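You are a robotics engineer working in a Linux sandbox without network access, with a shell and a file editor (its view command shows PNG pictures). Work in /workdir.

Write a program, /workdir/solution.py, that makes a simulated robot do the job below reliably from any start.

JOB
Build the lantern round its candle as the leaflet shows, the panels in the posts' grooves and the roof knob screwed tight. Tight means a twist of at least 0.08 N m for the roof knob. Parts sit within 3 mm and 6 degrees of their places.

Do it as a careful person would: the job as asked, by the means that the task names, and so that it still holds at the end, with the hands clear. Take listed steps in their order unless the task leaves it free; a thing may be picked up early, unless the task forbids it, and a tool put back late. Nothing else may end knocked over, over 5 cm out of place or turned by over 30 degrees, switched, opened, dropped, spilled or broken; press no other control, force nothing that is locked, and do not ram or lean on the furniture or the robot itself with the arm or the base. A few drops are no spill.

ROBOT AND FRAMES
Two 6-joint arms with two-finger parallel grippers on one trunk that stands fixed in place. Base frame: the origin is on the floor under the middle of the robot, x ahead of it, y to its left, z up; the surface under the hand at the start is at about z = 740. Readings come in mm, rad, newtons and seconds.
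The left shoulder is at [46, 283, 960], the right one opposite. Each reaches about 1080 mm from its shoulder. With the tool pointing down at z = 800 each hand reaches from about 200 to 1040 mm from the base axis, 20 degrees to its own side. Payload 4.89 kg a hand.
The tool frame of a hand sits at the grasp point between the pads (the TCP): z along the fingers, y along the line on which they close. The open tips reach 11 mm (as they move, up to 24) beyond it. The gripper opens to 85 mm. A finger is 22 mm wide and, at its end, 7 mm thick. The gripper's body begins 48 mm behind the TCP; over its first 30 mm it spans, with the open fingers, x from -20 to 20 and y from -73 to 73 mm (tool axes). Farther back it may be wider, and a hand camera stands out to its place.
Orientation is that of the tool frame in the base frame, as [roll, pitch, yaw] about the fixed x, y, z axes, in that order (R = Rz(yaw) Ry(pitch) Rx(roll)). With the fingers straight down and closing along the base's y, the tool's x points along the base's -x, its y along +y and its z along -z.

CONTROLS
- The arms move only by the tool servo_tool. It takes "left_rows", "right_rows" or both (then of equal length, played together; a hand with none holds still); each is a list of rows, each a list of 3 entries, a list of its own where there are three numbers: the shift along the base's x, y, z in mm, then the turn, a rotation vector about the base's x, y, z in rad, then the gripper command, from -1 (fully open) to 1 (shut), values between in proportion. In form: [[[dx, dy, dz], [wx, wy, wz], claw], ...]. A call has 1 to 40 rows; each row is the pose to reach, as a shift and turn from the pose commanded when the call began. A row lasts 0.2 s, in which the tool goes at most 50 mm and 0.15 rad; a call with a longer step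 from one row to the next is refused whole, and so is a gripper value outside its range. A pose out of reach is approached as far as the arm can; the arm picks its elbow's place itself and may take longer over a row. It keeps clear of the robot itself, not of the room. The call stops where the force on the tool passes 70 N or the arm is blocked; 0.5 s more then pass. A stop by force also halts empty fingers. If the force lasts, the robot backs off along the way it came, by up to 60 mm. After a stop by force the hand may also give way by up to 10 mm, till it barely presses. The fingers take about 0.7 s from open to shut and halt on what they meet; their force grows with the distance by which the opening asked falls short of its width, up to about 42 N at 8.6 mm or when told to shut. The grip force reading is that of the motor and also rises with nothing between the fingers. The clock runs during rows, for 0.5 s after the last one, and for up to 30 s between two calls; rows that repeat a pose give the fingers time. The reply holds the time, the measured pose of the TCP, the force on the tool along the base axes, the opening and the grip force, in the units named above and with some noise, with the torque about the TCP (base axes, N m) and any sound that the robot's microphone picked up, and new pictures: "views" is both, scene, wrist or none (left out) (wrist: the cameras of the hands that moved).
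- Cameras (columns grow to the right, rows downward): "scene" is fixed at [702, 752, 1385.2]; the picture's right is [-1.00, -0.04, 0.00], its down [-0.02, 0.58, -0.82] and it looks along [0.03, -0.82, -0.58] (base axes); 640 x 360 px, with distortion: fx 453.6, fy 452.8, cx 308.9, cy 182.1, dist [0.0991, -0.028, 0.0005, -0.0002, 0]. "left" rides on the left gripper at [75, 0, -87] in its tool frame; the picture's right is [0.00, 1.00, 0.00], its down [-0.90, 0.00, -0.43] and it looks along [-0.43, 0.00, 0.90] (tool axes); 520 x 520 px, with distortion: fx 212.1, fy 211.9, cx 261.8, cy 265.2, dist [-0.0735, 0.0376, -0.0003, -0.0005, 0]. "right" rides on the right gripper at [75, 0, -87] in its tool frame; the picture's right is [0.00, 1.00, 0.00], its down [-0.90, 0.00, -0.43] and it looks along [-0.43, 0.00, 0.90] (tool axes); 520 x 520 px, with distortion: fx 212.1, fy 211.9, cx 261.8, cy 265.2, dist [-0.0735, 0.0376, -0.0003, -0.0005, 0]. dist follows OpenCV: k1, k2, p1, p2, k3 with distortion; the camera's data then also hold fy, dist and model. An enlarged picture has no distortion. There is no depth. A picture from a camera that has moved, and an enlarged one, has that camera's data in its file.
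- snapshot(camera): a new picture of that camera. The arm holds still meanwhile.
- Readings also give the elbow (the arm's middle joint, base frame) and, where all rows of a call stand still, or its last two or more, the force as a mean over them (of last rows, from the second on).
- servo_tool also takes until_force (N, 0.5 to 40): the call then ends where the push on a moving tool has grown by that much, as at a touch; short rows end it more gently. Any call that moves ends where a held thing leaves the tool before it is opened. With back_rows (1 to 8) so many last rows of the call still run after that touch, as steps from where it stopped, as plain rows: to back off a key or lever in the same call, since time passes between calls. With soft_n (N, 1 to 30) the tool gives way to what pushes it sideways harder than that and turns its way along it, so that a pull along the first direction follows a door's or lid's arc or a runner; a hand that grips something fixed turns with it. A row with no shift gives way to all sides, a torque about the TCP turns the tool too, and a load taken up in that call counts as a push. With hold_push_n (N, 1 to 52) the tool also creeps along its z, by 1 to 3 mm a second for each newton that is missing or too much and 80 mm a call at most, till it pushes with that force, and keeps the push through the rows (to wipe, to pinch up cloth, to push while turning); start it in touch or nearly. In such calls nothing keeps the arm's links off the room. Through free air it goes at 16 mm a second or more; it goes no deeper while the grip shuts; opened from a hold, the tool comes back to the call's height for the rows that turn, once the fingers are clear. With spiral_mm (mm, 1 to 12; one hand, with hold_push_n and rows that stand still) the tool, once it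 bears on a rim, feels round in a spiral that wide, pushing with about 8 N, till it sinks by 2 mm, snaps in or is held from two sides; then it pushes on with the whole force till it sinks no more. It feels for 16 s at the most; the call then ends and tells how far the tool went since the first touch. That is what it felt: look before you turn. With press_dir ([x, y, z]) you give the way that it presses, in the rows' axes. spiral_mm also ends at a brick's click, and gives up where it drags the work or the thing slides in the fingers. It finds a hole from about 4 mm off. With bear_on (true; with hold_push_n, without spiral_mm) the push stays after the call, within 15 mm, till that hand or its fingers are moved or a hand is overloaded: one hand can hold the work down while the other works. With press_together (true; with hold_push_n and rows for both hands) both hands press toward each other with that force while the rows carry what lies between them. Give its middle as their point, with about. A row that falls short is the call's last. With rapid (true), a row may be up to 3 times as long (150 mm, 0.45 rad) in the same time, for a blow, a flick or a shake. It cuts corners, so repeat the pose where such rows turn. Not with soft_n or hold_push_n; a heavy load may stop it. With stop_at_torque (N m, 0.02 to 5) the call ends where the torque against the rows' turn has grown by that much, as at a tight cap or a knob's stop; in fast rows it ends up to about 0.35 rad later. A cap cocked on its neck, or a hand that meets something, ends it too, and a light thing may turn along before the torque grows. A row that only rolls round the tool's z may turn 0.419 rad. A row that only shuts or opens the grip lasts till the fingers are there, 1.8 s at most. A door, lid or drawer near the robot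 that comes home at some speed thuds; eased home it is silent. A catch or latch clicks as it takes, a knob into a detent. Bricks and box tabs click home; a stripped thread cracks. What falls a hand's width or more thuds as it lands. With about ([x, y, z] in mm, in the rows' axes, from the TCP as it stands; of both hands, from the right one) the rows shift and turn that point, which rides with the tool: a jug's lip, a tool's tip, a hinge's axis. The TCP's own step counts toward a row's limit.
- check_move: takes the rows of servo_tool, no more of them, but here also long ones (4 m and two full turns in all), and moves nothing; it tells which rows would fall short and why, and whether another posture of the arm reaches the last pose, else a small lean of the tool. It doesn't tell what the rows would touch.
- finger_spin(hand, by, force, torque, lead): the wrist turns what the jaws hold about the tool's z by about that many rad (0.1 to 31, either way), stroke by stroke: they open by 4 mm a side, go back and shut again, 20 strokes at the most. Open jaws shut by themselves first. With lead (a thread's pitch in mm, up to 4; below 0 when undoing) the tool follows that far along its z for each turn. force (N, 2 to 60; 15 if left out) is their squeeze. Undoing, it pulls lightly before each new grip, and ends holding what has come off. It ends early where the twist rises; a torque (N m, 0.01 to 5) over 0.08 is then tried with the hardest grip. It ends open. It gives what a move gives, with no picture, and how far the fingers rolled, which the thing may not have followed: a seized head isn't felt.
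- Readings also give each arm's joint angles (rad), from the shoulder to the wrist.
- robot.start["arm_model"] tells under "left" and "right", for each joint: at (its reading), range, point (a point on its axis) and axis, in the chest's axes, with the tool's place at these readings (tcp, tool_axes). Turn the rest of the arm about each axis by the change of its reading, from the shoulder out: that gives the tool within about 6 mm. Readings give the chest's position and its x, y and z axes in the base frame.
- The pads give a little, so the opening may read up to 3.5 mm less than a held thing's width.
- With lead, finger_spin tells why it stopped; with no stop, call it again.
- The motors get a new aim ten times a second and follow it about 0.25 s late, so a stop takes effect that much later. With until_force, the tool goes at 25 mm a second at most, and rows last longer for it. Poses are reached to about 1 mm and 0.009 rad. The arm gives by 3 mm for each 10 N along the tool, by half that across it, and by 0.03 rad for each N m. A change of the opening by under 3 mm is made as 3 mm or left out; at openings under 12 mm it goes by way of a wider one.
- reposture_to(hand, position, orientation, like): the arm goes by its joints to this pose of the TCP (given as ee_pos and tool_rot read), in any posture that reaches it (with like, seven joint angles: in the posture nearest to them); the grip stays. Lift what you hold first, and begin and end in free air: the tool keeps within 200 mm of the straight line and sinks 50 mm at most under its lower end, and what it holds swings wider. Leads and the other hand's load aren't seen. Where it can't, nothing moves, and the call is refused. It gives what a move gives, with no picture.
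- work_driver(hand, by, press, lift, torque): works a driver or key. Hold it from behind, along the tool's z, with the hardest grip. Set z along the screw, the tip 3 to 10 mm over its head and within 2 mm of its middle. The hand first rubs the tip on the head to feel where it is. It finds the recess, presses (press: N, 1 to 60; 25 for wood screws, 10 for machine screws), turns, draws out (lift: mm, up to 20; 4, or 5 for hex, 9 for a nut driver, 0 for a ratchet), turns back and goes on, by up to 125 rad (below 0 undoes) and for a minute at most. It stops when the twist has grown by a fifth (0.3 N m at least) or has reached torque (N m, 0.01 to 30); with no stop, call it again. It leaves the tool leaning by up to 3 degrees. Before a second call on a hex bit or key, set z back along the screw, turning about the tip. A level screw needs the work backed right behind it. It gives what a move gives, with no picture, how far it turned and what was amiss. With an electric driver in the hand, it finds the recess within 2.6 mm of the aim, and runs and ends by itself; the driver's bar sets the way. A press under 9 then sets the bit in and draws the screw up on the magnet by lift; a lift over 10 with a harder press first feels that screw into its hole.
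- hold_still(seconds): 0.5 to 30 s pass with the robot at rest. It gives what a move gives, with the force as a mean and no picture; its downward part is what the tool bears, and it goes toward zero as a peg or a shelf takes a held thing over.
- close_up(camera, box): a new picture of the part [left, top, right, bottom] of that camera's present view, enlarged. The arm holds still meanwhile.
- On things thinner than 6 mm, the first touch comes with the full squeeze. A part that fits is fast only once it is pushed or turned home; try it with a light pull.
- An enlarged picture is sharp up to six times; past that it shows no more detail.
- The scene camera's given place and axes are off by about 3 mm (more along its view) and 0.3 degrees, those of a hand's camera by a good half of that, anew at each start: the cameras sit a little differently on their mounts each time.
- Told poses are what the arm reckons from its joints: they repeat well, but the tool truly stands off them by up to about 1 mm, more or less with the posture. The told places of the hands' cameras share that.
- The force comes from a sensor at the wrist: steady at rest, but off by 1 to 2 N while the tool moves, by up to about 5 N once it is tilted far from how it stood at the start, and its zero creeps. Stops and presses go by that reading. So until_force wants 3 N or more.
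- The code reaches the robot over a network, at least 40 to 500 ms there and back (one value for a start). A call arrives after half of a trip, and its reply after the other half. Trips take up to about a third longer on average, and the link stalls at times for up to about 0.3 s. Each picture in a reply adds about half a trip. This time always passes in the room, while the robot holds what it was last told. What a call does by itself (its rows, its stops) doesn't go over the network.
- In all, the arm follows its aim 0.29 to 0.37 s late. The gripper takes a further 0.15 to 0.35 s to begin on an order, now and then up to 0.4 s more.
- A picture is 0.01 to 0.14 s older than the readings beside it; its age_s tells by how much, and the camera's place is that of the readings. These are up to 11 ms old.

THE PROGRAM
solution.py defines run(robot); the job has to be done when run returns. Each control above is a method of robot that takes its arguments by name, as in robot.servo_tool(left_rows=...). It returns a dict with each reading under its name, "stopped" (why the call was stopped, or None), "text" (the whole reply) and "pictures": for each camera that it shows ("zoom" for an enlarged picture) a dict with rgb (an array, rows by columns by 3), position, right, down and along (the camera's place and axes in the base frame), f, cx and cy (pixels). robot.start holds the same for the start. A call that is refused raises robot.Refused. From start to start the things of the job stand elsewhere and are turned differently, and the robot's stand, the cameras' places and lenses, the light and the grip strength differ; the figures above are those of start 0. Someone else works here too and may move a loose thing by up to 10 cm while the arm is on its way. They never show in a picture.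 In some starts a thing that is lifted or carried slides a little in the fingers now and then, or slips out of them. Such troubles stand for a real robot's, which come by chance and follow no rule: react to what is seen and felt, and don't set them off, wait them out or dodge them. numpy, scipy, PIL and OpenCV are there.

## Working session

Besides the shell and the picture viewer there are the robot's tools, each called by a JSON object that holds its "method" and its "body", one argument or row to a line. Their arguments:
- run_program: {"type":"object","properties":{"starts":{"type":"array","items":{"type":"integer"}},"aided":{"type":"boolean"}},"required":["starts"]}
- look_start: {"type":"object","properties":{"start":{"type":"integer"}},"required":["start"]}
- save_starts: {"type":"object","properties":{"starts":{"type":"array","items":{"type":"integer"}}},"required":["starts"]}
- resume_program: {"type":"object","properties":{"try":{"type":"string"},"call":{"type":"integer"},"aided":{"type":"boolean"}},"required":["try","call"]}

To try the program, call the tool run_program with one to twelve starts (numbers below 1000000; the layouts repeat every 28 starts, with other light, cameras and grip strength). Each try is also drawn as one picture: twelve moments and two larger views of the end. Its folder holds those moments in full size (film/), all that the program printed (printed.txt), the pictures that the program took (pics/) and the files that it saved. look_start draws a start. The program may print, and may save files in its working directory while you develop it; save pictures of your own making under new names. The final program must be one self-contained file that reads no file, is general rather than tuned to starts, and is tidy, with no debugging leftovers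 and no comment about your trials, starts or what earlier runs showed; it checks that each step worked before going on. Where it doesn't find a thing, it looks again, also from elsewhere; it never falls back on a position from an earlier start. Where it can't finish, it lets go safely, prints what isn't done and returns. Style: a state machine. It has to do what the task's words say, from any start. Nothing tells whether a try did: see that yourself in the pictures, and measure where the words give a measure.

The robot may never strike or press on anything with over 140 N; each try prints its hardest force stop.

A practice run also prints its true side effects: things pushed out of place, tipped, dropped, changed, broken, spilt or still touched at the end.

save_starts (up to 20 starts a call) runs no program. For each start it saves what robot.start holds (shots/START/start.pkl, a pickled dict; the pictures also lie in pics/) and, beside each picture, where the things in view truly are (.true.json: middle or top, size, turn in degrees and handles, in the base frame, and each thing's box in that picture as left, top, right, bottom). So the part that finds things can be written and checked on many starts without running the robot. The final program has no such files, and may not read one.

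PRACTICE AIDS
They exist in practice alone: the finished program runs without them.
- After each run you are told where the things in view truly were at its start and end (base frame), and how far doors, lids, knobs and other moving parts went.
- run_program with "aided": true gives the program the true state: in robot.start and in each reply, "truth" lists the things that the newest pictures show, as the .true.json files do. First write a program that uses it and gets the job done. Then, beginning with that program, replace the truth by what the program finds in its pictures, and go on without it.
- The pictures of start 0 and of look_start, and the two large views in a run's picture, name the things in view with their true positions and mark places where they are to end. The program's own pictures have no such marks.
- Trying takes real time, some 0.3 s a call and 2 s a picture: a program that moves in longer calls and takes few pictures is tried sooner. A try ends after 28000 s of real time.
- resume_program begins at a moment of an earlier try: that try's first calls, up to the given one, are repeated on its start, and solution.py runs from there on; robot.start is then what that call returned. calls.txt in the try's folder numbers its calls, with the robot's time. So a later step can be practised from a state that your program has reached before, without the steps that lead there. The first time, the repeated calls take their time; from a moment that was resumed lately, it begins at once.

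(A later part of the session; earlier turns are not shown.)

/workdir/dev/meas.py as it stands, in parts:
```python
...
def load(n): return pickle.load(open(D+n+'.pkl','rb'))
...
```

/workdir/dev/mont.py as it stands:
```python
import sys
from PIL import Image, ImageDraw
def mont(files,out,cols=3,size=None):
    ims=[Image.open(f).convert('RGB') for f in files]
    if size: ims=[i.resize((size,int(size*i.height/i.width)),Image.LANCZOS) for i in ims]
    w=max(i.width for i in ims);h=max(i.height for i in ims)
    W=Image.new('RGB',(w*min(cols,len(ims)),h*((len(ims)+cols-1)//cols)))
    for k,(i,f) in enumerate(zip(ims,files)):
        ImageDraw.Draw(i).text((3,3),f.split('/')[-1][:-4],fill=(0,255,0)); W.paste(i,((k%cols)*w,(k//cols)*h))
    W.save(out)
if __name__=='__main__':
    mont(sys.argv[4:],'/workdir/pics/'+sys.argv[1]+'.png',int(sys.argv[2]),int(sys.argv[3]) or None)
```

View /workdir/start0/pics/000_scene.png

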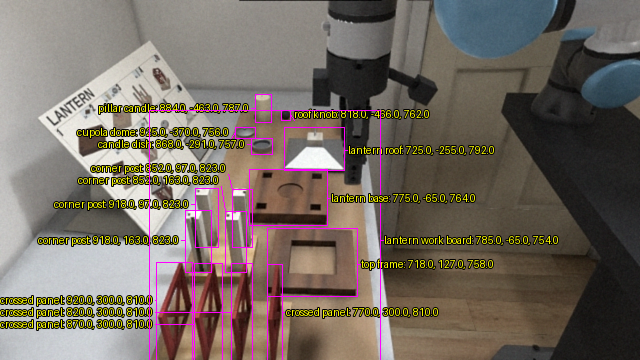

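View /workdir/pics/leaf.png

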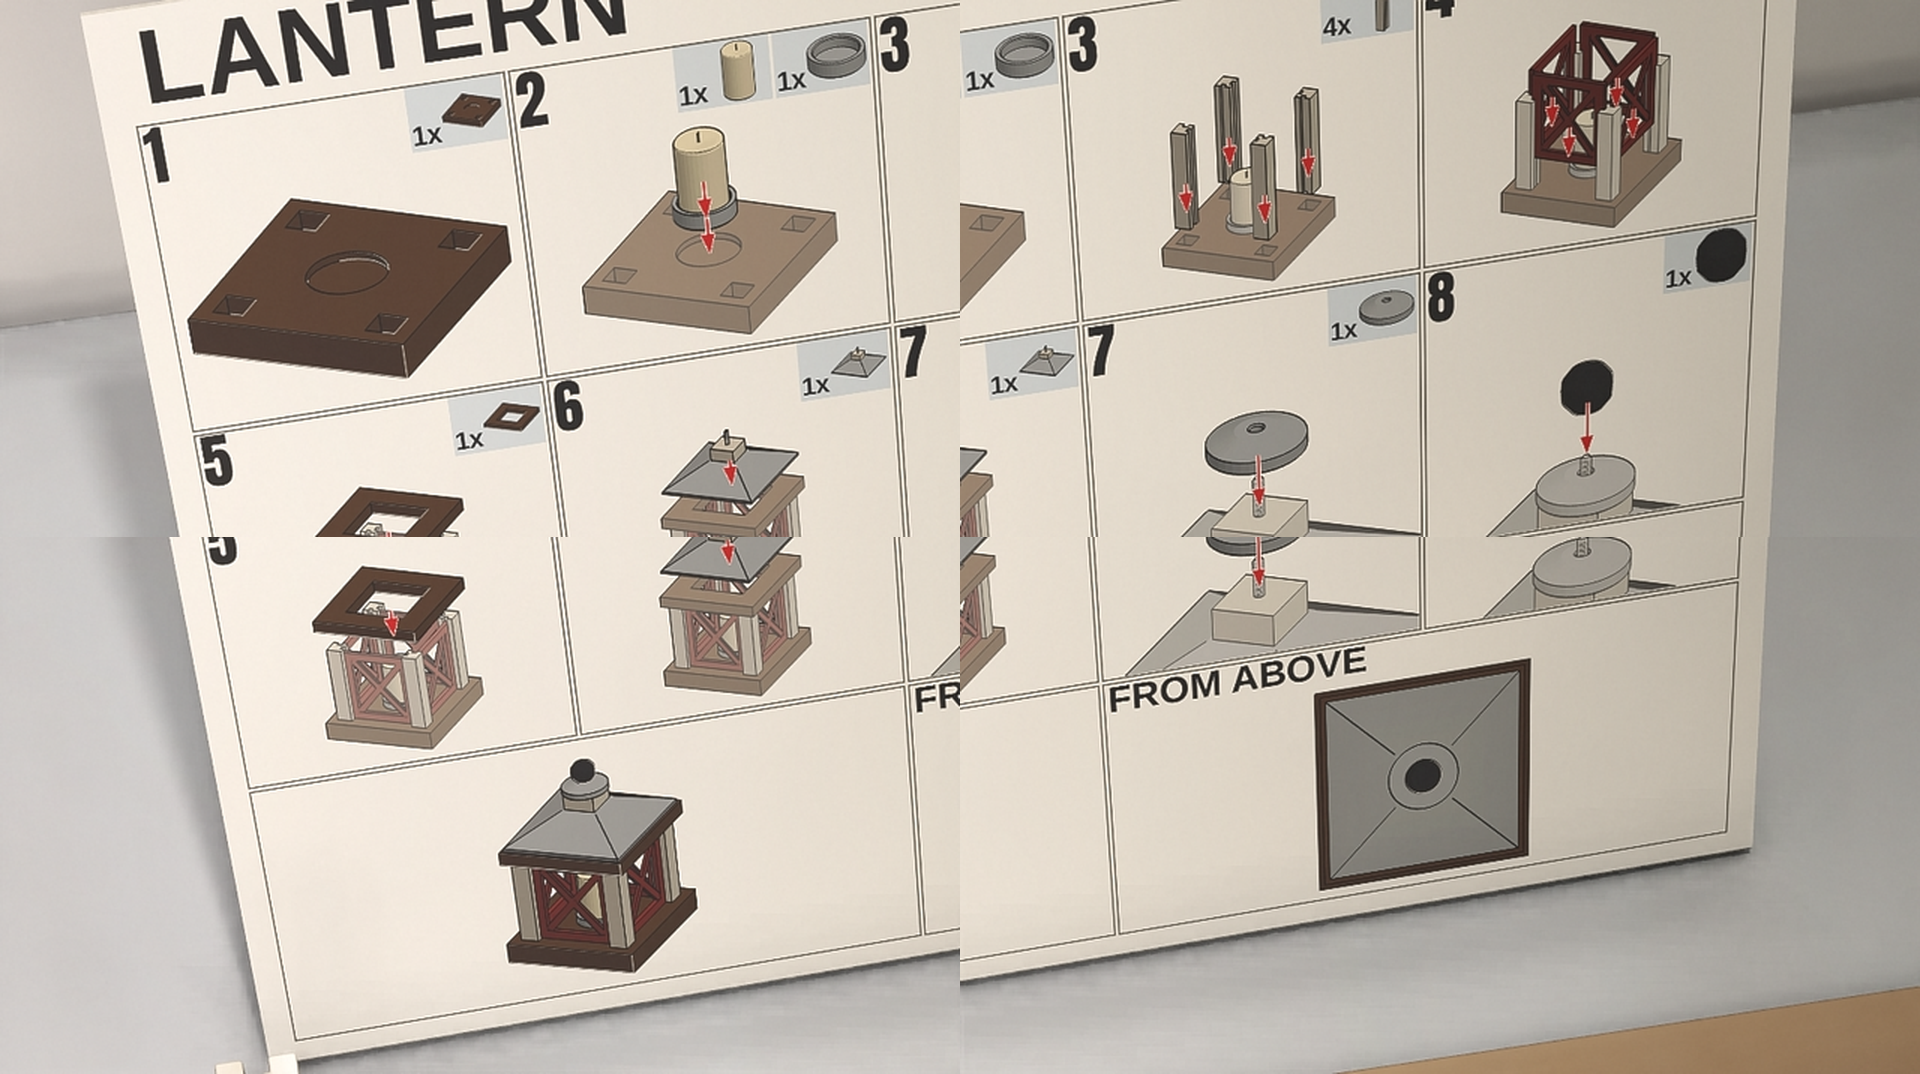

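View /workdir/pics/all_right.png

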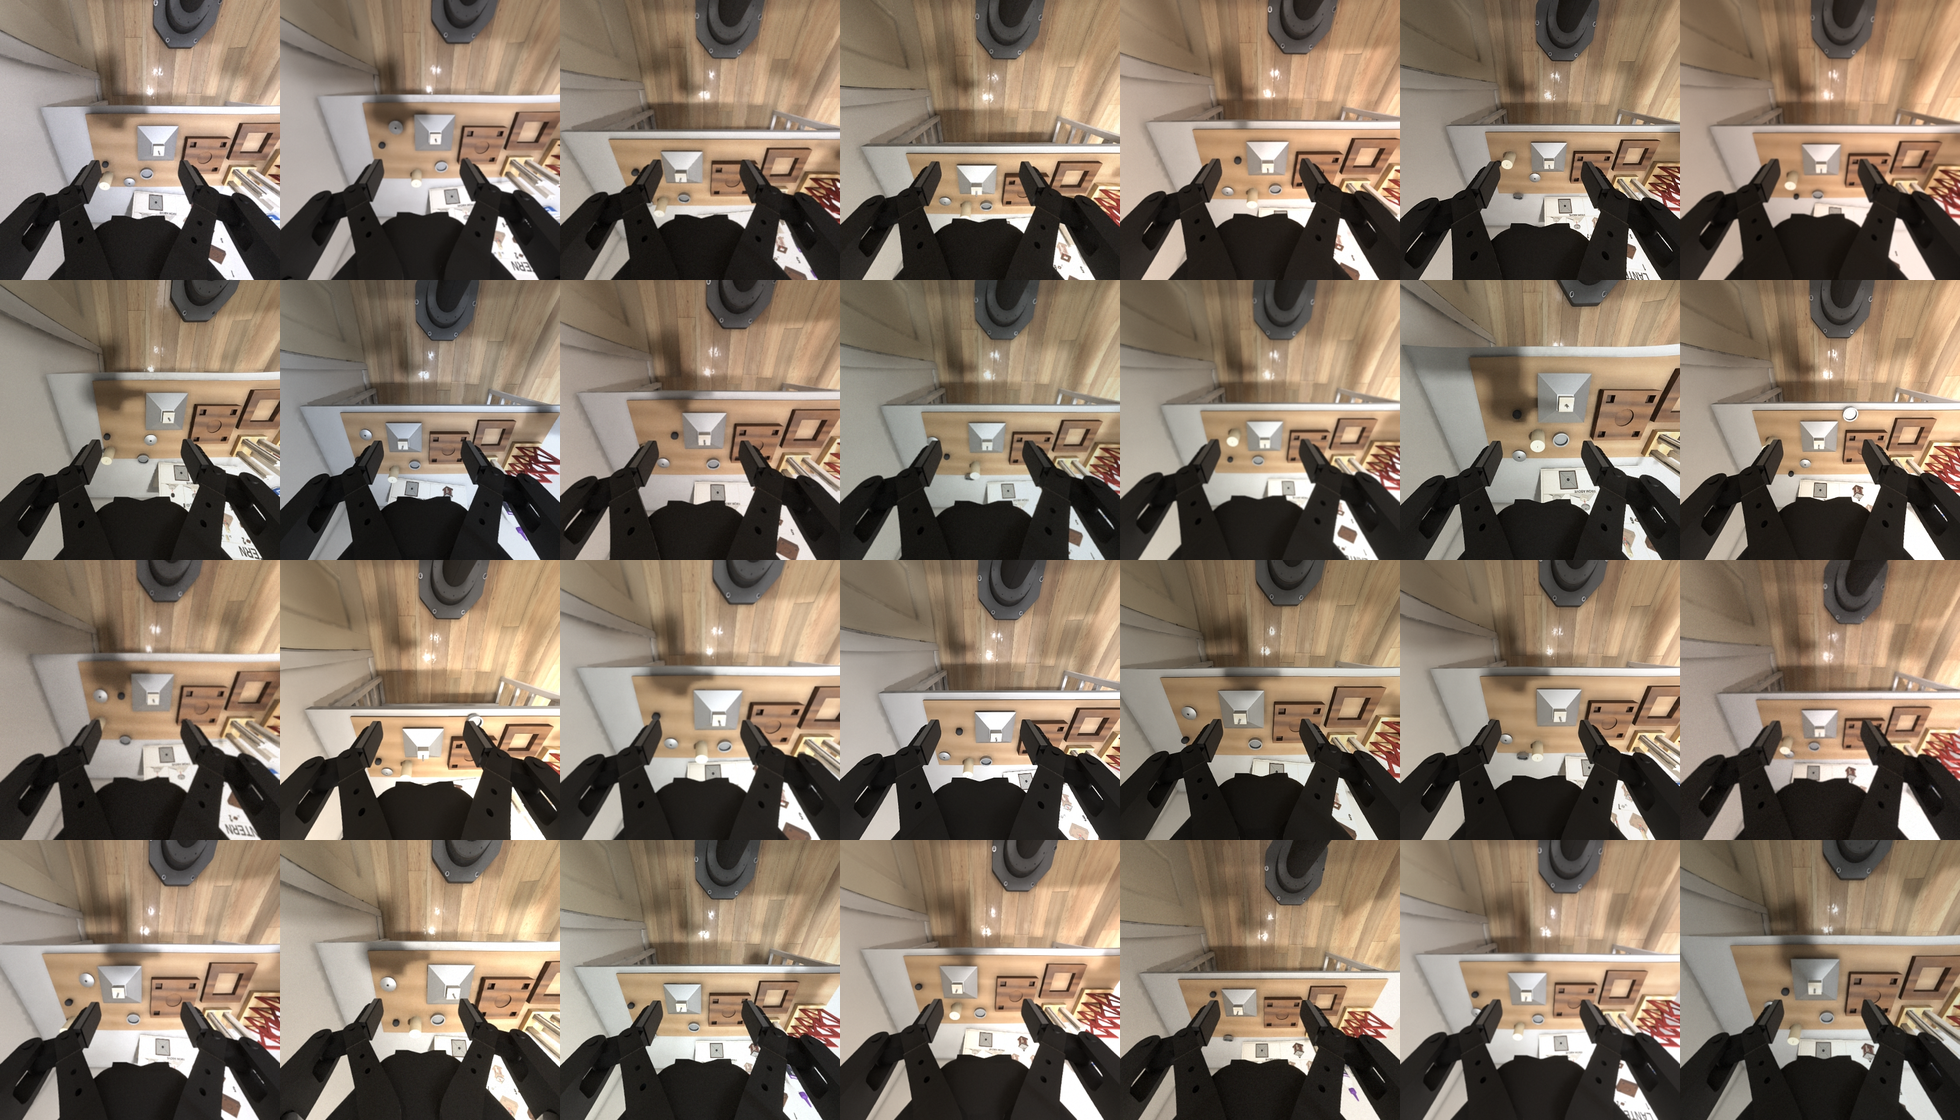

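```bash
cd /workdir; cat tools_layouts.py; python3 -c "
import json
t=json.load(open('shots/0/pics/000_scene.true.json'))
print(type(t))
for x in (t if isinstance(t,list) else t['things']): print(x)
"; ls runs/00*/pics | head -60
```

```text
import json,pickle,glob,numpy as np
for s in range(28):
    th={}
    for c in ['scene','left','right']:
        for t in json.load(open(f'shots/{s}/pics/000_{c}.true.json'))['things']:
            th[(t['name'],tuple(t['centre']))]=t
    st=pickle.load(open(f'shots/{s}/start.pkl','rb'))
    by={}
    for (n,c),t in sorted(th.items()):
        by.setdefault(n,[]).append(t)
    o=f'{s:2d} '
    for n in ['lantern base','top frame','lantern roof','candle dish','pillar candle','cupola dome','roof knob']:
        if n in by:
            t=by[n][0]; o+=n.split()[-1]+str(tuple(int(x) for x in t['centre']))+(f"y{t['yaw']:.0f}" if n[:3] in('lan','top') and t['yaw']!=-90 else '')+(f"T{t['tilt']}" if t['tilt'] else '')+' '
    print(o.replace(', ',','), [int(t['yaw']) for t in by.get('corner post',[])], set(by)-{'lantern base','top frame','lantern roof','candle dish','pillar candle','cupola dome','roof knob','corner post','crossed panel','lantern work board'})
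<class 'dict'>
{'name': 'candle dish', 'centre': [868.0, -291.0, 757.0], 'size': [56.0, 56.0, 16.0], 'yaw': -163.0, 'tilt': 0, 'foot_top_z': [749.0, 765.0], 'box': [251, 138, 272, 154]}
{'name': 'pillar candle', 'centre': [884.0, -463.0, 787.0], 'size': [44.0, 44.0, 77.0], 'yaw': 74.0, 'tilt': 0, 'foot_top_z': [749.0, 826.0], 'box': [255, 94, 271, 122]}
{'name': 'corner post', 'centre': [852.0, 163.0, 823.0], 'size': [22.0, 22.0, 140.0], 'yaw': -90.0, 'tilt': 0, 'foot_top_z': [753.0, 893.0], 'box': [225, 211, 246, 272]}
{'name': 'crossed panel', 'centre': [770.0, 300.0, 810.0], 'size': [103.0, 6.0, 115.0], 'yaw': -90.0, 'tilt': 0, 'foot_top_z': [753.0, 868.0], 'box': [267, 264, 282, 364]}
{'name': 'corner post', 'centre': [852.0, 97.0, 823.0], 'size': [22.0, 22.0, 140.0], 'yaw': -180.0, 'tilt': 0, 'foot_top_z': [753.0, 893.0], 'box': [232, 189, 252, 247]}
{'name': 'crossed panel', 'centre': [820.0, 300.0, 810.0], 'size': [103.0, 6.0, 115.0], 'yaw': -90.0, 'tilt': 0, 'foot_top_z': [753.0, 868.0], 'box': [231, 263, 252, 364]}
{'name': 'corner post', 'centre': [918.0, 163.0, 823.0], 'size': [22.0, 22.0, 140.0], 'yaw': 0.0, 'tilt': 0, 'foot_top_z': [753.0, 893.0], 'box': [185, 210, 211, 272]}
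{'name': 'crossed panel', 'centre': [870.0, 300.0, 810.0], 'size': [103.0, 6.0, 115.0], 'yaw': -90.0, 'tilt': 0, 'foot_top_z': [753.0, 868.0], 'box': [194, 263, 222, 363]}
{'name': 'corner post', 'centre': [918.0, 97.0, 823.0], 'size': [22.0, 22.0, 140.0], 'yaw': -90.0, 'tilt': 0, 'foot_top_z': [753.0, 893.0], 'box': [195, 188, 218, 247]}
{'name': 'crossed panel', 'centre': [920.0, 300.0, 810.0], 'size': [103.0, 6.0, 115.0], 'yaw': -90.0, 'tilt': 0, 'foot_top_z': [753.0, 868.0], 'box': [156, 262, 192, 362]}
{'name': 'top frame', 'centre': [718.0, 127.0, 758.0], 'size': [156.0, 156.0, 18.0], 'yaw': -90.0, 'tilt': 0, 'foot_top_z': [749.0, 767.0], 'box': [267, 228, 357, 296]}
{'name': 'lantern roof', 'centre': [725.0, -255.0, 792.0], 'size': [148.0, 148.0, 86.0], 'yaw': -90.0, 'tilt': 0, 'foot_top_z': [749.0, 835.0], 'box': [284, 127, 344, 170]}
{'name': 'cupola dome', 'centre': [925.0, -370.0, 756.0], 'size': [54.0, 51.0, 14.0], 'yaw': -168.0, 'tilt': 0, 'foot_top_z': [749.0, 763.0], 'box': [235, 127, 255, 138]}
{'name': 'roof knob', 'centre': [818.0, -466.0, 762.0], 'size': [28.0, 28.0, 26.0], 'yaw': -101.0, 'tilt': 0, 'foot_top_z': [749.0, 775.0], 'box': [281, 110, 290, 120]}
{'name': 'lantern work board', 'centre': [785.0, -65.0, 754.0], 'size': [900.0, 350.0, 29.0], 'yaw': -90.0, 'tilt': 0, 'foot_top_z': [740.0, 769.0], 'box': [149, 110, 380, 366]}
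{'name': 'lantern base', 'centre': [775.0, -65.0, 764.0], 'size': [164.0, 164.0, 30.0], 'yaw': -90.0, 'tilt': 0, 'foot_top_z': [749.0, 779.0], 'box': [249, 169, 327, 225]}
runs/002_start1/pics:
000_left.json
000_left.png
000_right.json
000_right.png
000_scene.json
000_scene.png

runs/004_start12/pics:
000_left.json
000_left.png
000_right.json
000_right.png
000_scene.json
000_scene.png
001_zoom.json
001_zoom.png

runs/005_start12/pics:
000_left.json
000_left.png
000_right.json
000_right.png
000_scene.json
000_scene.png
001_zoom.json
001_zoom.png
002_zoom.json
002_zoom.png
003_zoom.json
003_zoom.png
004_zoom.json
004_zoom.png
005_zoom.json
005_zoom.png
006_zoom.json
006_zoom.png
007_zoom.json
007_zoom.png
008_zoom.json
008_zoom.png
009_zoom.json
009_zoom.png
010_zoom.json
010_zoom.png
011_zoom.json
011_zoom.png

runs/006_start0/pics:
000_left.json
000_left.png
000_right.json
000_right.png
000_scene.json
000_scene.png
003_zoom.json
003_zoom.png
006_zoom.json
006_zoom.png
007_left.json
```

```bash
cd /workdir; python3 tools_layouts.py; cat runs/008_start6/printed.txt | head -90; cat runs/008_start6/calls.txt | head -20
```

```text
 0 base(775,-65,764) frame(718,127,758) roof(725,-255,792) dish(868,-291,757) candle(884,-463,787) dome(925,-370,756) knob(818,-466,762)  [-180, -90, -90, 0] set()
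 1 base(775,-65,764) frame(718,127,758) roof(725,-255,792) dish(880,-215,757) candle(923,-325,787) dome(701,-400,756) knob(773,-462,762)  [-180, -90, -90, 0] set()
 2 base(775,-65,764) frame(718,127,758) roof(725,-255,792) dish(891,-262,757) candle(914,-359,787) dome(935,-440,756) knob(746,-444,762)  [-180, -90, -90, 0] set()
 3 base(825,-15,764) frame(768,177,758) roof(775,-205,792) dish(930,-165,757) candle(930,-255,787) dome(906,-351,756) knob(832,-426,762)  [-180, -90, -90, 0] set()
 4 base(775,-65,764) frame(718,127,758) roof(725,-255,792) dish(880,-215,757) candle(902,-314,787) dome(900,-427,756) knob(728,-364,762)  [-180, -90, -90, 0] set()
 5 base(775,35,764) frame(718,227,758) roof(725,-155,792) dish(975,-311,754)T13 candle(718,-319,787) dome(841,-217,756) knob(755,-379,762)  [180, -90, -90, 0] set()
 6 base(775,35,764) frame(718,227,758) roof(725,-155,792) dish(924,-171,757) candle(804,-276,787) dome(780,-376,756) knob(935,-276,762)  [-180, -90, -90, 0] set()
 7 base(775,-165,764) frame(718,27,758) roof(725,-355,792) dish(953,-438,757) candle(907,-586,787) dome(850,-407,756) knob(829,-588,762)  [-180, -90, -90, 0] set()
 8 base(775,-65,764) frame(718,127,758) roof(725,-255,792) dish(880,-215,757) candle(916,-317,787) dome(710,-424,756) knob(848,-490,762)  [-180, -90, -90, 0] set()
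 9 base(775,-65,764) frame(718,127,758) roof(725,-255,792) dish(880,-215,757) candle(798,-479,787) dome(880,-427,756) knob(739,-362,762)  [-180, -90, -90, 0] set()
10 frame(718,227,758) roof(725,-155,792) dish(968,-237,755)T16 candle(880,-205,787) dome(746,-388,756) knob(823,-336,762)  [-180, -90, -90, 0] set()
11 frame(718,227,758) roof(725,-155,792) dish(858,-184,757) candle(708,-278,787) dome(823,-405,756) knob(851,-318,762)  [-180, -90, -90, 0] set()
12 base(775,-65,764) frame(718,127,758) roof(725,-255,792) dish(865,-251,757) candle(849,-330,787) dome(943,-403,756) knob(770,-394,762)  [-180, -90, -90, 0] set()
13 base(775,35,764) frame(718,227,758) roof(725,-155,792) dish(622,-37,757) candle(745,-352,787) dome(876,-223,756) knob(940,-298,762)  [-180, -90, -90, 0] set()
14 base(775,35,764) frame(718,227,758) roof(725,-155,792) dish(954,-268,757) candle(851,-368,787) dome(736,-350,756) knob(733,-269,762)  [-180, -90, -90, 0] set()
15 base(825,-15,764) frame(768,177,758) roof(775,-205,792) dish(676,-26,757) candle(900,-273,787) dome(959,-371,756) knob(878,-396,762)  [-180, -90, -90, 0] set()
16 base(775,-65,764) frame(718,127,758) roof(725,-255,792) dish(880,-215,757) candle(880,-305,787) dome(871,-423,756) knob(744,-457,762)  [-180, -90, -90, 0] set()
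17 base(775,35,764) frame(718,227,758) roof(725,-155,792) dish(916,-184,757) candle(926,-264,787) dome(889,-375,756) knob(739,-292,762)  [-180, -90, -90, 0] set()
18 base(775,-65,764) frame(718,127,758) roof(725,-255,792) dish(880,-215,757) candle(874,-419,787) dome(738,-450,756) knob(861,-498,762)  [-180, -90, -90, 0] set()
19 base(775,35,764) frame(718,227,758) roof(725,-155,792) dish(974,-298,754)T13 candle(903,-228,787) dome(870,-360,756) knob(785,-400,762)  [180, -90, -90, 0] set()
20 frame(718,127,758) roof(725,-255,792) dish(851,-283,757) candle(815,-404,787) dome(913,-415,756) knob(840,-469,762)  [-180, -90, -90, 0] set()
21 base(775,-165,764) frame(718,27,758) roof(725,-355,792) dish(880,-315,757) candle(897,-576,787) dome(705,-477,756) knob(797,-566,762)  [-180, -90, -90, 0] set()
22 base(775,-15,764) frame(718,177,758) roof(725,-205,792) dish(873,-234,757) candle(886,-321,787) dome(721,-411,756) knob(890,-400,762)  [-180, -90, -90, 0] set()
23 base(775,-65,764) frame(718,127,758) roof(725,-255,792) dish(880,-215,757) candle(809,-392,787) dome(945,-436,756) knob(755,-485,762)  [-180, -90, -90, 0] set()
24 base(775,-165,764) frame(718,27,758) roof(723,-400,792)y-91 dish(880,-315,757) candle(846,-421,787) dome(905,-523,756) knob(739,-576,762)  [-180, -90, -90, 0] set()
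25 base(775,-165,764) frame(718,27,758) roof(725,-355,792) dish(963,-441,757)T20 candle(769,-517,787) dome(848,-520,756) knob(676,-468,762)  [-180, -90, -90, 0] set()
26 base(775,-65,764) frame(718,127,758) roof(725,-255,792) dish(880,-215,757) candle(931,-305,787) dome(851,-499,756) knob(748,-478,762)  [-180, -90, -90, 0] set()
27 base(775,-65,764) frame(718,127,758) roof(725,-255,792) dish(880,-215,757) candle(944,-341,787) dome(836,-426,756) knob(764,-360,762)  [-180, -90, -90, 0] set()
mount [-0.32  1.7   1.89] [-0.18 -0.02  0.07] base [ 1.03  0.52 -0.21] 0.01784120645594327 rms 0.6118079771527913
cal array([-0.32,  1.7 ,  1.89]) [-3.1  -0.39  1.21] [-1.03 -0.52  0.21]
post [852.14 197.24 752.55] yaw 179.81 tilt [0. 0.] 0.9607241987674073
at grasp       t32.3 p[851.37 196.79 887.31] r[-0.02 -9.45 -0.49] F[-0.2 -0.5  0.5] T[ 0.08 -0.02  0.01] w45.3 g0.0 
shut           t34.3 p[851.47 196.79 887.51] r[-0.01 -9.45 -0.37] F[ 0.1 -0.4  0.4] T[0.05 0.01 0.01] w21.9 g38.4 
lifted         t36.7 p[851.57 196.89 917.21] r[-0.01 -9.45 -0.37] F[ 0.2 -0.3 -0.3] T[0.04 0.02 0.01] w21.9 g37.6 
hover          t42.5 p[832.37  92.79 918.01] r[ 0.06 -9.4  -0.37] F[-0.1  0.   0.1] T[0.01 0.   0.02] w21.9 g38.4 
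  base [774.72  35.04 749.  ] 0.9622641509433962 held moved [-0.12 -0.21  0.65] [0.03 0.13 0.07] (np.float64(0.9573400654933519), 576.0) err [-0.05  0.48  0.84] [ 0.13  0.17 -0.14]
  base [774.52  34.73 749.  ] 0.9 held moved [ 0.09 -0.    0.  ] [0. 0. 0.] (np.float64(0.9575617534832822), 576.0) err [ 0.5  -0.03 -0.27] [ 0.11  0.18 -0.11]
  base [774.7  34.6 749. ] 0.98 held moved [ 0.01 -0.    0.  ] [0. 0. 0.] (np.float64(0.961425002339825), 574.0) err [ 0.26 -0.38  0.44] [ 0.1   0.18 -0.14]
down           t64.5 p[831.7   93.19 910.71] r[-0.35 -9.62 -0.35] F[-0.1  0.3  0.2] T[0.06 0.   0.02] w21.9 g38.2 
      foot [ 0.07  0.   -2.59]
down           t66.7 p[831.4   93.09 903.71] r[-0.35 -9.68 -0.35] F[0.3 0.2 0. ] T[ 0.07 -0.06  0.03] w21.9 g37.7 
      foot [-0.1  -0.1  -9.59]
down           t68.9 p[832.    93.49 896.91] r[-0.35 -9.62 -0.35] F[ 0.2  0.1 -0.2] T[0.03 0.03 0.02] w21.9 g37.4 
      foot [  0.37   0.3  -16.39]
      >> 70.9 ["stopped in row 5 (left hand): the force on the tool changed by as much as was asked; the commanded pose now lies on the row's line, as far along as the tool got"]
down           t70.9 p[831.6   93.19 895.11] r[-0.35 -9.68 -0.35] F[0.4 0.4 0.6] T[ 0.05 -0.03  0.02] w21.9 g37.9 stopped in row 5 (left hand): the force on the tool changed by as much as was asked; the commanded pose now lies on the row's line, as far along as the tool got
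      foot [  0.1    0.   -18.19]
still          t72.5 p[831.6   93.19 895.11] r[-0.35 -9.68 -0.35] F[0.3 0.  0.4] T[ 0.1  -0.02  0.03] w21.9 g37.7 
push           t76.0 p[831.88  93.03 895.17] r[-0.23 -9.68 -0.34] F[-1.2  0.6 14.3] T[0.15 0.2  0.02] w21.9 g37.9 
      foot [  0.39   0.12 -18.14]
pull           t78.8 p[831.58  93.03 895.27] r[-0.23 -9.85 -0.28] F[1.1 0.5 0.1] T[ 0.11 -0.05  0.03] w21.9 g37.9 
      foot [  0.5    0.12 -18.03]
      >> 80.6 ["stopped in row 5 (left hand): the force on the tool changed by as much as was asked; the commanded pose now lies on the row's line, as far along as the tool got"]
back           t80.6 p[831.78  93.03 895.27] r[-0.35 -9.68 -0.35] F[0.5 0.2 0.8] T[ 0.1  -0.01  0.03] w21.9 g37.6 stopped in row 5 (left hand): the force on the tool changed by as much as was asked; the commanded pose now lies on the row's line, as far along as the tool got
      foot [  0.29  -0.15 -18.04]
open           t82.6 p[831.88  93.13 895.27] r[-0.35 -9.68 -0.35] F[ 0.1 -0.1  0.1] T[0.02 0.01 0.02] w45.3 g0.1 
placed [832.79  92.91 760.48] yaw 179.66 tilt [0. 0.] 0.9593954161335917
post [852.03 263.03 752.49] yaw -90.08 tilt [0. 0.] 0.9384405020364496
at grasp       t97.0 p[852.38 262.54 887.52] r[ 0.21 -9.91  0.04] F[ 0.   0.1 -0.1] T[-0.03 -0.01 -0.01] w45.3 g0.1 
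shut           t99.2 p[851.68 263.54 887.32] r[ 0.09 -9.91  0.03] F[ 0.1 -0.2 -0.4] T[ 0.04 -0.01  0.02] w21.9 g37.9 
lifted         t101.6 p[851.48 263.44 917.22] r[ 0.04 -9.91  0.04] F[ 0.2 -0.2 -0.3] T[0.06 0.03 0.  ] w21.9 g37.6 
hover          t108.1 p[716.58  94.04 918.12] r[ 0.04 -9.91  0.04] F[ 0.  -0.2 -0.5] T[ 0.04 -0.01  0.02] w21.9 g37.8 
  base [774.95  34.75 749.  ] 0.8660456281408523 held moved [-0.03  0.38  0.1 ] [-0.14  0.11 -0.08] (np.float64(0.9813084112149533), 214.0) err [-0.07  0.9   0.31] [-0.15  0.11 -0.19]
  base [775.05  34.89 749.  ] 0.9632437968313103 held moved [0.11 0.1  0.  ] [0. 0. 0.] (np.float64(1.0), 212.0) err [-0.    1.05 -0.85] [ 0.52 -0.1  -0.21]
  base [775.04  34.83 749.  ] 0.9202041272819043 held moved [-0.03  0.02  0.  ] [0. 0. 0.] (np.float64(0.9907407407407407), 216.0) err [-0.91  0.31 -0.04] [0.29 0.33 0.3 ]
down           t130.0 p[716.28  92.23 910.72] r[ 0.25 -9.97  0.51] F[ 0.6  0.1 -0.1] T[0.04 0.05 0.02] w21.9 g38.4 
      foot [-0.21 -0.32 -3.  ]
down           t132.2 p[716.38  92.63 903.92] r[ 0.25 -9.97  0.51] F[ 0.  -0.3  0. ] T[ 0.05 -0.04  0.02] w21.9 g37.4 
      foot [-0.11  0.08 -9.8 ]
down           t134.4 p[716.58  92.43 896.62] r[ 0.25 -9.97  0.51] F[ 0.1  0.1 -0.4] T[-0.01  0.01  0.01] w21.9 g37.7 
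      foot [  0.09  -0.12 -17.1 ]
      >> 136.2 ["stopped in row 4 (left hand): the force on the tool changed by as much as was asked; the commanded pose now lies on the row's line, as far along as the tool got"]
down           t136.2 p[716.68  92.53 895.52] r[ 0.13 -9.97  0.5 ] F[-0.2 -0.2  0.4] T[ 0.04 -0.05  0.03] w21.9 g37.9 stopped in row 4 (left hand): the force on the tool changed by as much as was asked; the commanded pose now lies on the row's line, as far along as the tool got
      foot [  0.2   -0.29 -18.2 ]
still          t137.8 p[716.68  92.53 895.62] r[ 0.13 -9.97  0.5 ] F[-0.3  0.   0.2] T[ 0.01 -0.05  0.02] w21.9 g37.9 
push           t141.3 p[716.88  92.18 895.51] r[ 0.13 -9.97  0.5 ] F[-2.1  0.9 15.3] T[0.08 0.14 0.  ] w21.9 g38.0 
      foot [  0.4   -0.64 -18.21]
pull           t144.1 p[716.98  92.28 895.51] r[ 0.13 -9.97  0.5 ] F[-0.3 -0.3  0.4] T[ 0.03 -0.08  0.04] w21.9 g37.8 
      foot [  0.5   -0.54 -18.21]
      >> 145.9 ["stopped in row 5 (left hand): the force on the tool changed by as much as was asked; the commanded pose now lies on the row's line, as far along as the tool got"]
back           t145.9 p[716.98  92.28 895.51] r[ 0.13 -9.97  0.5 ] F[-0.4 -0.5  0.4] T[ 0.06 -0.12  0.03] w21.9 g38.3 stopped in row 5 (left hand): the force on the tool changed by as much as was asked; the commanded pose now lies on the row's line, as far along as the tool got
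      foot [  0.5   -0.54 -18.21]
open           t147.9 p[716.98  92.28 895.51] r[ 0.13 -9.97  0.5 ] F[-0.5 -0.4  0.1] T[ 0.06 -0.06  0.03] w45.3 g0.1 
placed [717.27  92.93 760.62] yaw -89.43 tilt [0. 0.] 0.8963421429543532
post [918.15 196.19 751.92] yaw -90.11 tilt [0. 0.] 0.950275363903197
at grasp       t162.2 p[918.09 196.2  886.62] r[ -7.72  -7.85 -89.85] F[ 0.1  0.6 -0.6] T[-0.09  0.01  0.01] w45.3 g0.0 
shut           t164.2 p[917.89 196.7  886.92] r[ -7.99  -7.94 -89.85] F[-0.2  0.6 -0.6] T[-0.08 -0.03  0.01] w21.9 g37.8 
lifted         t166.7 p[917.89 196.7  917.12] r[ -7.99  -7.94 -89.85] F[-0.4  0.5 -1.1] T[-0.09 -0.06  0.02] w21.9 g37.7 
      >> 168.5 ['left hand out of reach, approached as far as the arm can: row 4 (row 4: joint 3 at its end (1 is at the shoulder); short by 29.0 mm and 0.0 rad)']
hover          t174.1 p[716.49 -22.5  917.92] r[-0.07 -9.91  0.25] F[ 0.2  0.2 -0.2] T[-0.01  0.03  0.01] w21.9 g37.9 
  base [777.01  36.51 749.  ] 0.0946880215894083 held moved [-0.16  0.63  0.91] [ 0.38 -0.1   0.13] (np.float64(0.9719626168224299), 214.0) err [-2.66  0.07  0.76] [0.4  0.17 0.41]
  base [776.51  36.28 749.  ] 0.1115015484121384 held moved [ 0.1  -0.01  0.  ] [0. 0. 0.] (np.float64(0.9904761904761905), 210.0) err [ 0.53 -0.83  0.44] [-0.03 -0.07 -0.09]
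  base [775.11  36.49 749.  ] 0.11838813038154063 held moved [-0.01 -0.06  0.  ] [0. 0. 0.] (np.float64(0.9809523809523809), 210.0) err [1.35 0.8  0.81] [0.39 0.14 0.42]
      >> 192.1 ["stopped in row 6 (left hand): the force on the tool changed by as much as was asked; the commanded pose now lies on the row's line, as far along as the tool got"]
down           t192.1 p[716.96 -21.46 912.83] r[ -0.5  -10.08  -0.13] F[0.  0.  0.6] T[ 0.03 -0.01  0.  ] w21.9 g37.7 stopped in row 6 (left hand): the force on the tool changed by as much as was asked; the commanded pose now lies on the row's line, as far along as the tool got
      foot [ 0.13 -0.19 -0.27]
still          t193.7 p[716.96 -21.46 912.83] r[ -0.5  -10.08  -0.13] F[0.3 0.2 0.2] T[0.01 0.04 0.  ] w21.9 g37.5 
      >> 212.0 ['the left tool went since the first touch: [0.5, -2.7, -0.7]']
spiral         t212.0 p[717.73 -24.43 912.25] r[ -0.17 -10.48  -0.9 ] F[1.8 2.2 6.6] T[ 0.18 -0.11  0.02] w21.9 g38.4 
      foot [ 1.85 -2.26 -0.84]
push           t214.8 p[717.73 -24.53 912.15] r[ -0.35 -10.48  -0.35] F[-0.5  2.9 21.4] T[ 0.16  0.12 -0.01] w21.9 g38.4 
      foot [ 1.85 -2.88 -0.94]
pull           t217.6 p[717.73 -24.93 912.25] r[ -0.35 -10.48  -0.35] F[1.4 1.6 6.9] T[ 0.07 -0.06  0.01] w21.9 g37.6 
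      foot [ 1.85 -3.28 -0.84]
      >> 219.4 ["stopped in row 5 (left hand): the force on the tool changed by as much as was asked; the commanded pose now lies on the row's line, as far along as the tool got"]
back           t219.4 p[717.63 -24.73 912.35] r[ -0.41 -10.2   -0.35] F[0.5 0.3 1.2] T[-0.06 -0.01  0.  ] w21.9 g37.8 stopped in row 5 (left hand): the force on the tool changed by as much as was asked; the commanded pose now lies on the row's line, as far along as the tool got
      foot [ 1.07 -3.21 -0.75]
open           t221.2 p[717.43 -24.83 912.35] r[ -0.41 -10.2   -0.35] F[ 0.5  0.2 -0.2] T[-0.02  0.07 -0.01] w45.3 g0.1 
placed [714.26 -25.15 778.08] yaw -0.41 tilt [0. 0.] 0.9744480096993327
post [918.24 262.56 752.23] yaw -0.06 tilt [0. 0.] 0.970886032995397
at grasp       t237.1 p[918.52 262.34 886.99] r[ -7.89  -8.14 -90.22] F[ 0.   0.2 -0.6] T[-0.04  0.01  0.  ] w45.3 g0.0 
shut           t239.1 p[918.52 262.34 887.09] r[ -7.89  -8.14 -90.22] F[-0.1  0.3 -0.3] T[-0.04  0.02  0.  ] w21.9 g38.0 
lifted         t241.5 p[918.72 262.04 916.89] r[ -7.89  -8.14 -90.22] F[-0.6  0.2 -1.2] T[-0.04 -0.08 -0.01] w21.9 g38.2 
hover          t249.3 p[833.62 -23.16 918.59] r[  0.16 -10.2   -0.47] F[-0.1 -0.1  0. ] T[0.02 0.01 0.01] w21.9 g37.7 
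  base [774.03  35.09 749.  ] 0.25199882729965095 held moved [-0.29  0.38  0.77] [-0.12 -0.18 -0.06] (np.float64(0.9826388888888888), 576.0) err [1.11 0.09 1.17] [-0.04 -0.17 -0.12]
  base [774.78  35.04 749.  ] 0.20276565221138299 held moved [0.14 0.   0.  ] [0. 0. 0.] (np.float64(0.975609756097561), 574.0) err [-0.23 -0.16  0.3 ] [-0.05 -0.19 -0.11]
  base [775.04  35.7  749.  ] 0.21343058169040144 held moved [0.01 0.07 0.  ] [0. 0. 0.] (np.float64(0.9547038327526133), 574.0) err [ 0.12 -0.34  0.03] [-0.   -0.28 -0.15]
down           t267.2 p[833.49 -22.65 913.02] r[-0.02 -9.91 -0.49] F[-0.4 -0.2  3.9] T[0.07 0.03 0.02] w21.9 g37.9 
1 1.8 s servo_tool
2 4.9 s servo_tool
3 5.3 s close_up
4 7.7 s servo_tool
5 8.1 s close_up
6 12.0 s servo_tool
7 12.4 s close_up
8 18.3 s servo_tool
9 18.7 s close_up
10 22.5 s servo_tool
11 23.9 s servo_tool
12 24.3 s close_up
13 26.6 s servo_tool
14 28.1 s servo_tool
15 29.5 s servo_tool
16 30.9 s servo_tool
17 32.3 s servo_tool
18 34.3 s servo_tool
19 36.7 s servo_tool
20 38.7 s servo_tool
```

```bash
cd /workdir/dev; ls ../runs/008_start6 ../runs/006_start0; python3 mont.py m1 4 480 ../runs/008_start6/v00[1-8]*.png ../runs/009_start4/v001* ../runs/009_start4/v004* ../runs/009_start4/v008* ../runs/009_start4/v013*
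```

```text
../runs/006_start0:
base1.pkl
base1.png
base1s.pkl
base1s.png
base2.pkl
base2.png
calls.txt
candle1.pkl
candle1.png
dish1.pkl
dish1.png
dome1.pkl
dome1.png
film
film.png
frame1.pkl
frame1.png
half.pkl
half.png
knob1.pkl
knob1.png
open.pkl
open.png
pan1.pkl
pan1.png
pan2.pkl
pan2.png
pics
posts1.pkl
posts1.png
posts2.pkl
posts2.png
posts2_full.pkl
posts2_full.png
printed.txt
rec1.pkl
rec1.png
roof1.pkl
roof1.png
roof2.pkl
roof2.png
roof3.pkl
roof3.png
shut.pkl
shut.png
sock1.pkl
sock1.png
solution.py

../runs/008_start6:
calls.txt
film
film.png
pics
printed.txt
solution.py
v001_post.png
v002_held.png
v003_hover.png
v004_hover.png
v005_hover.png
v006_down.png
v007_placed.png
v008_post.png
v009_held.png
v010_hover.png
v011_hover.png
v012_hover.png
v013_down.png
v014_placed.png
v015_post.png
v016_held.png
v017_hover.png
v018_hover.png
v019_hover.png
v020_down.png
v021_placed.png
v022_post.png
v023_held.png
v024_hover.png
v025_hover.png
v026_hover.png
v027_down.png
v028_placed.png
```

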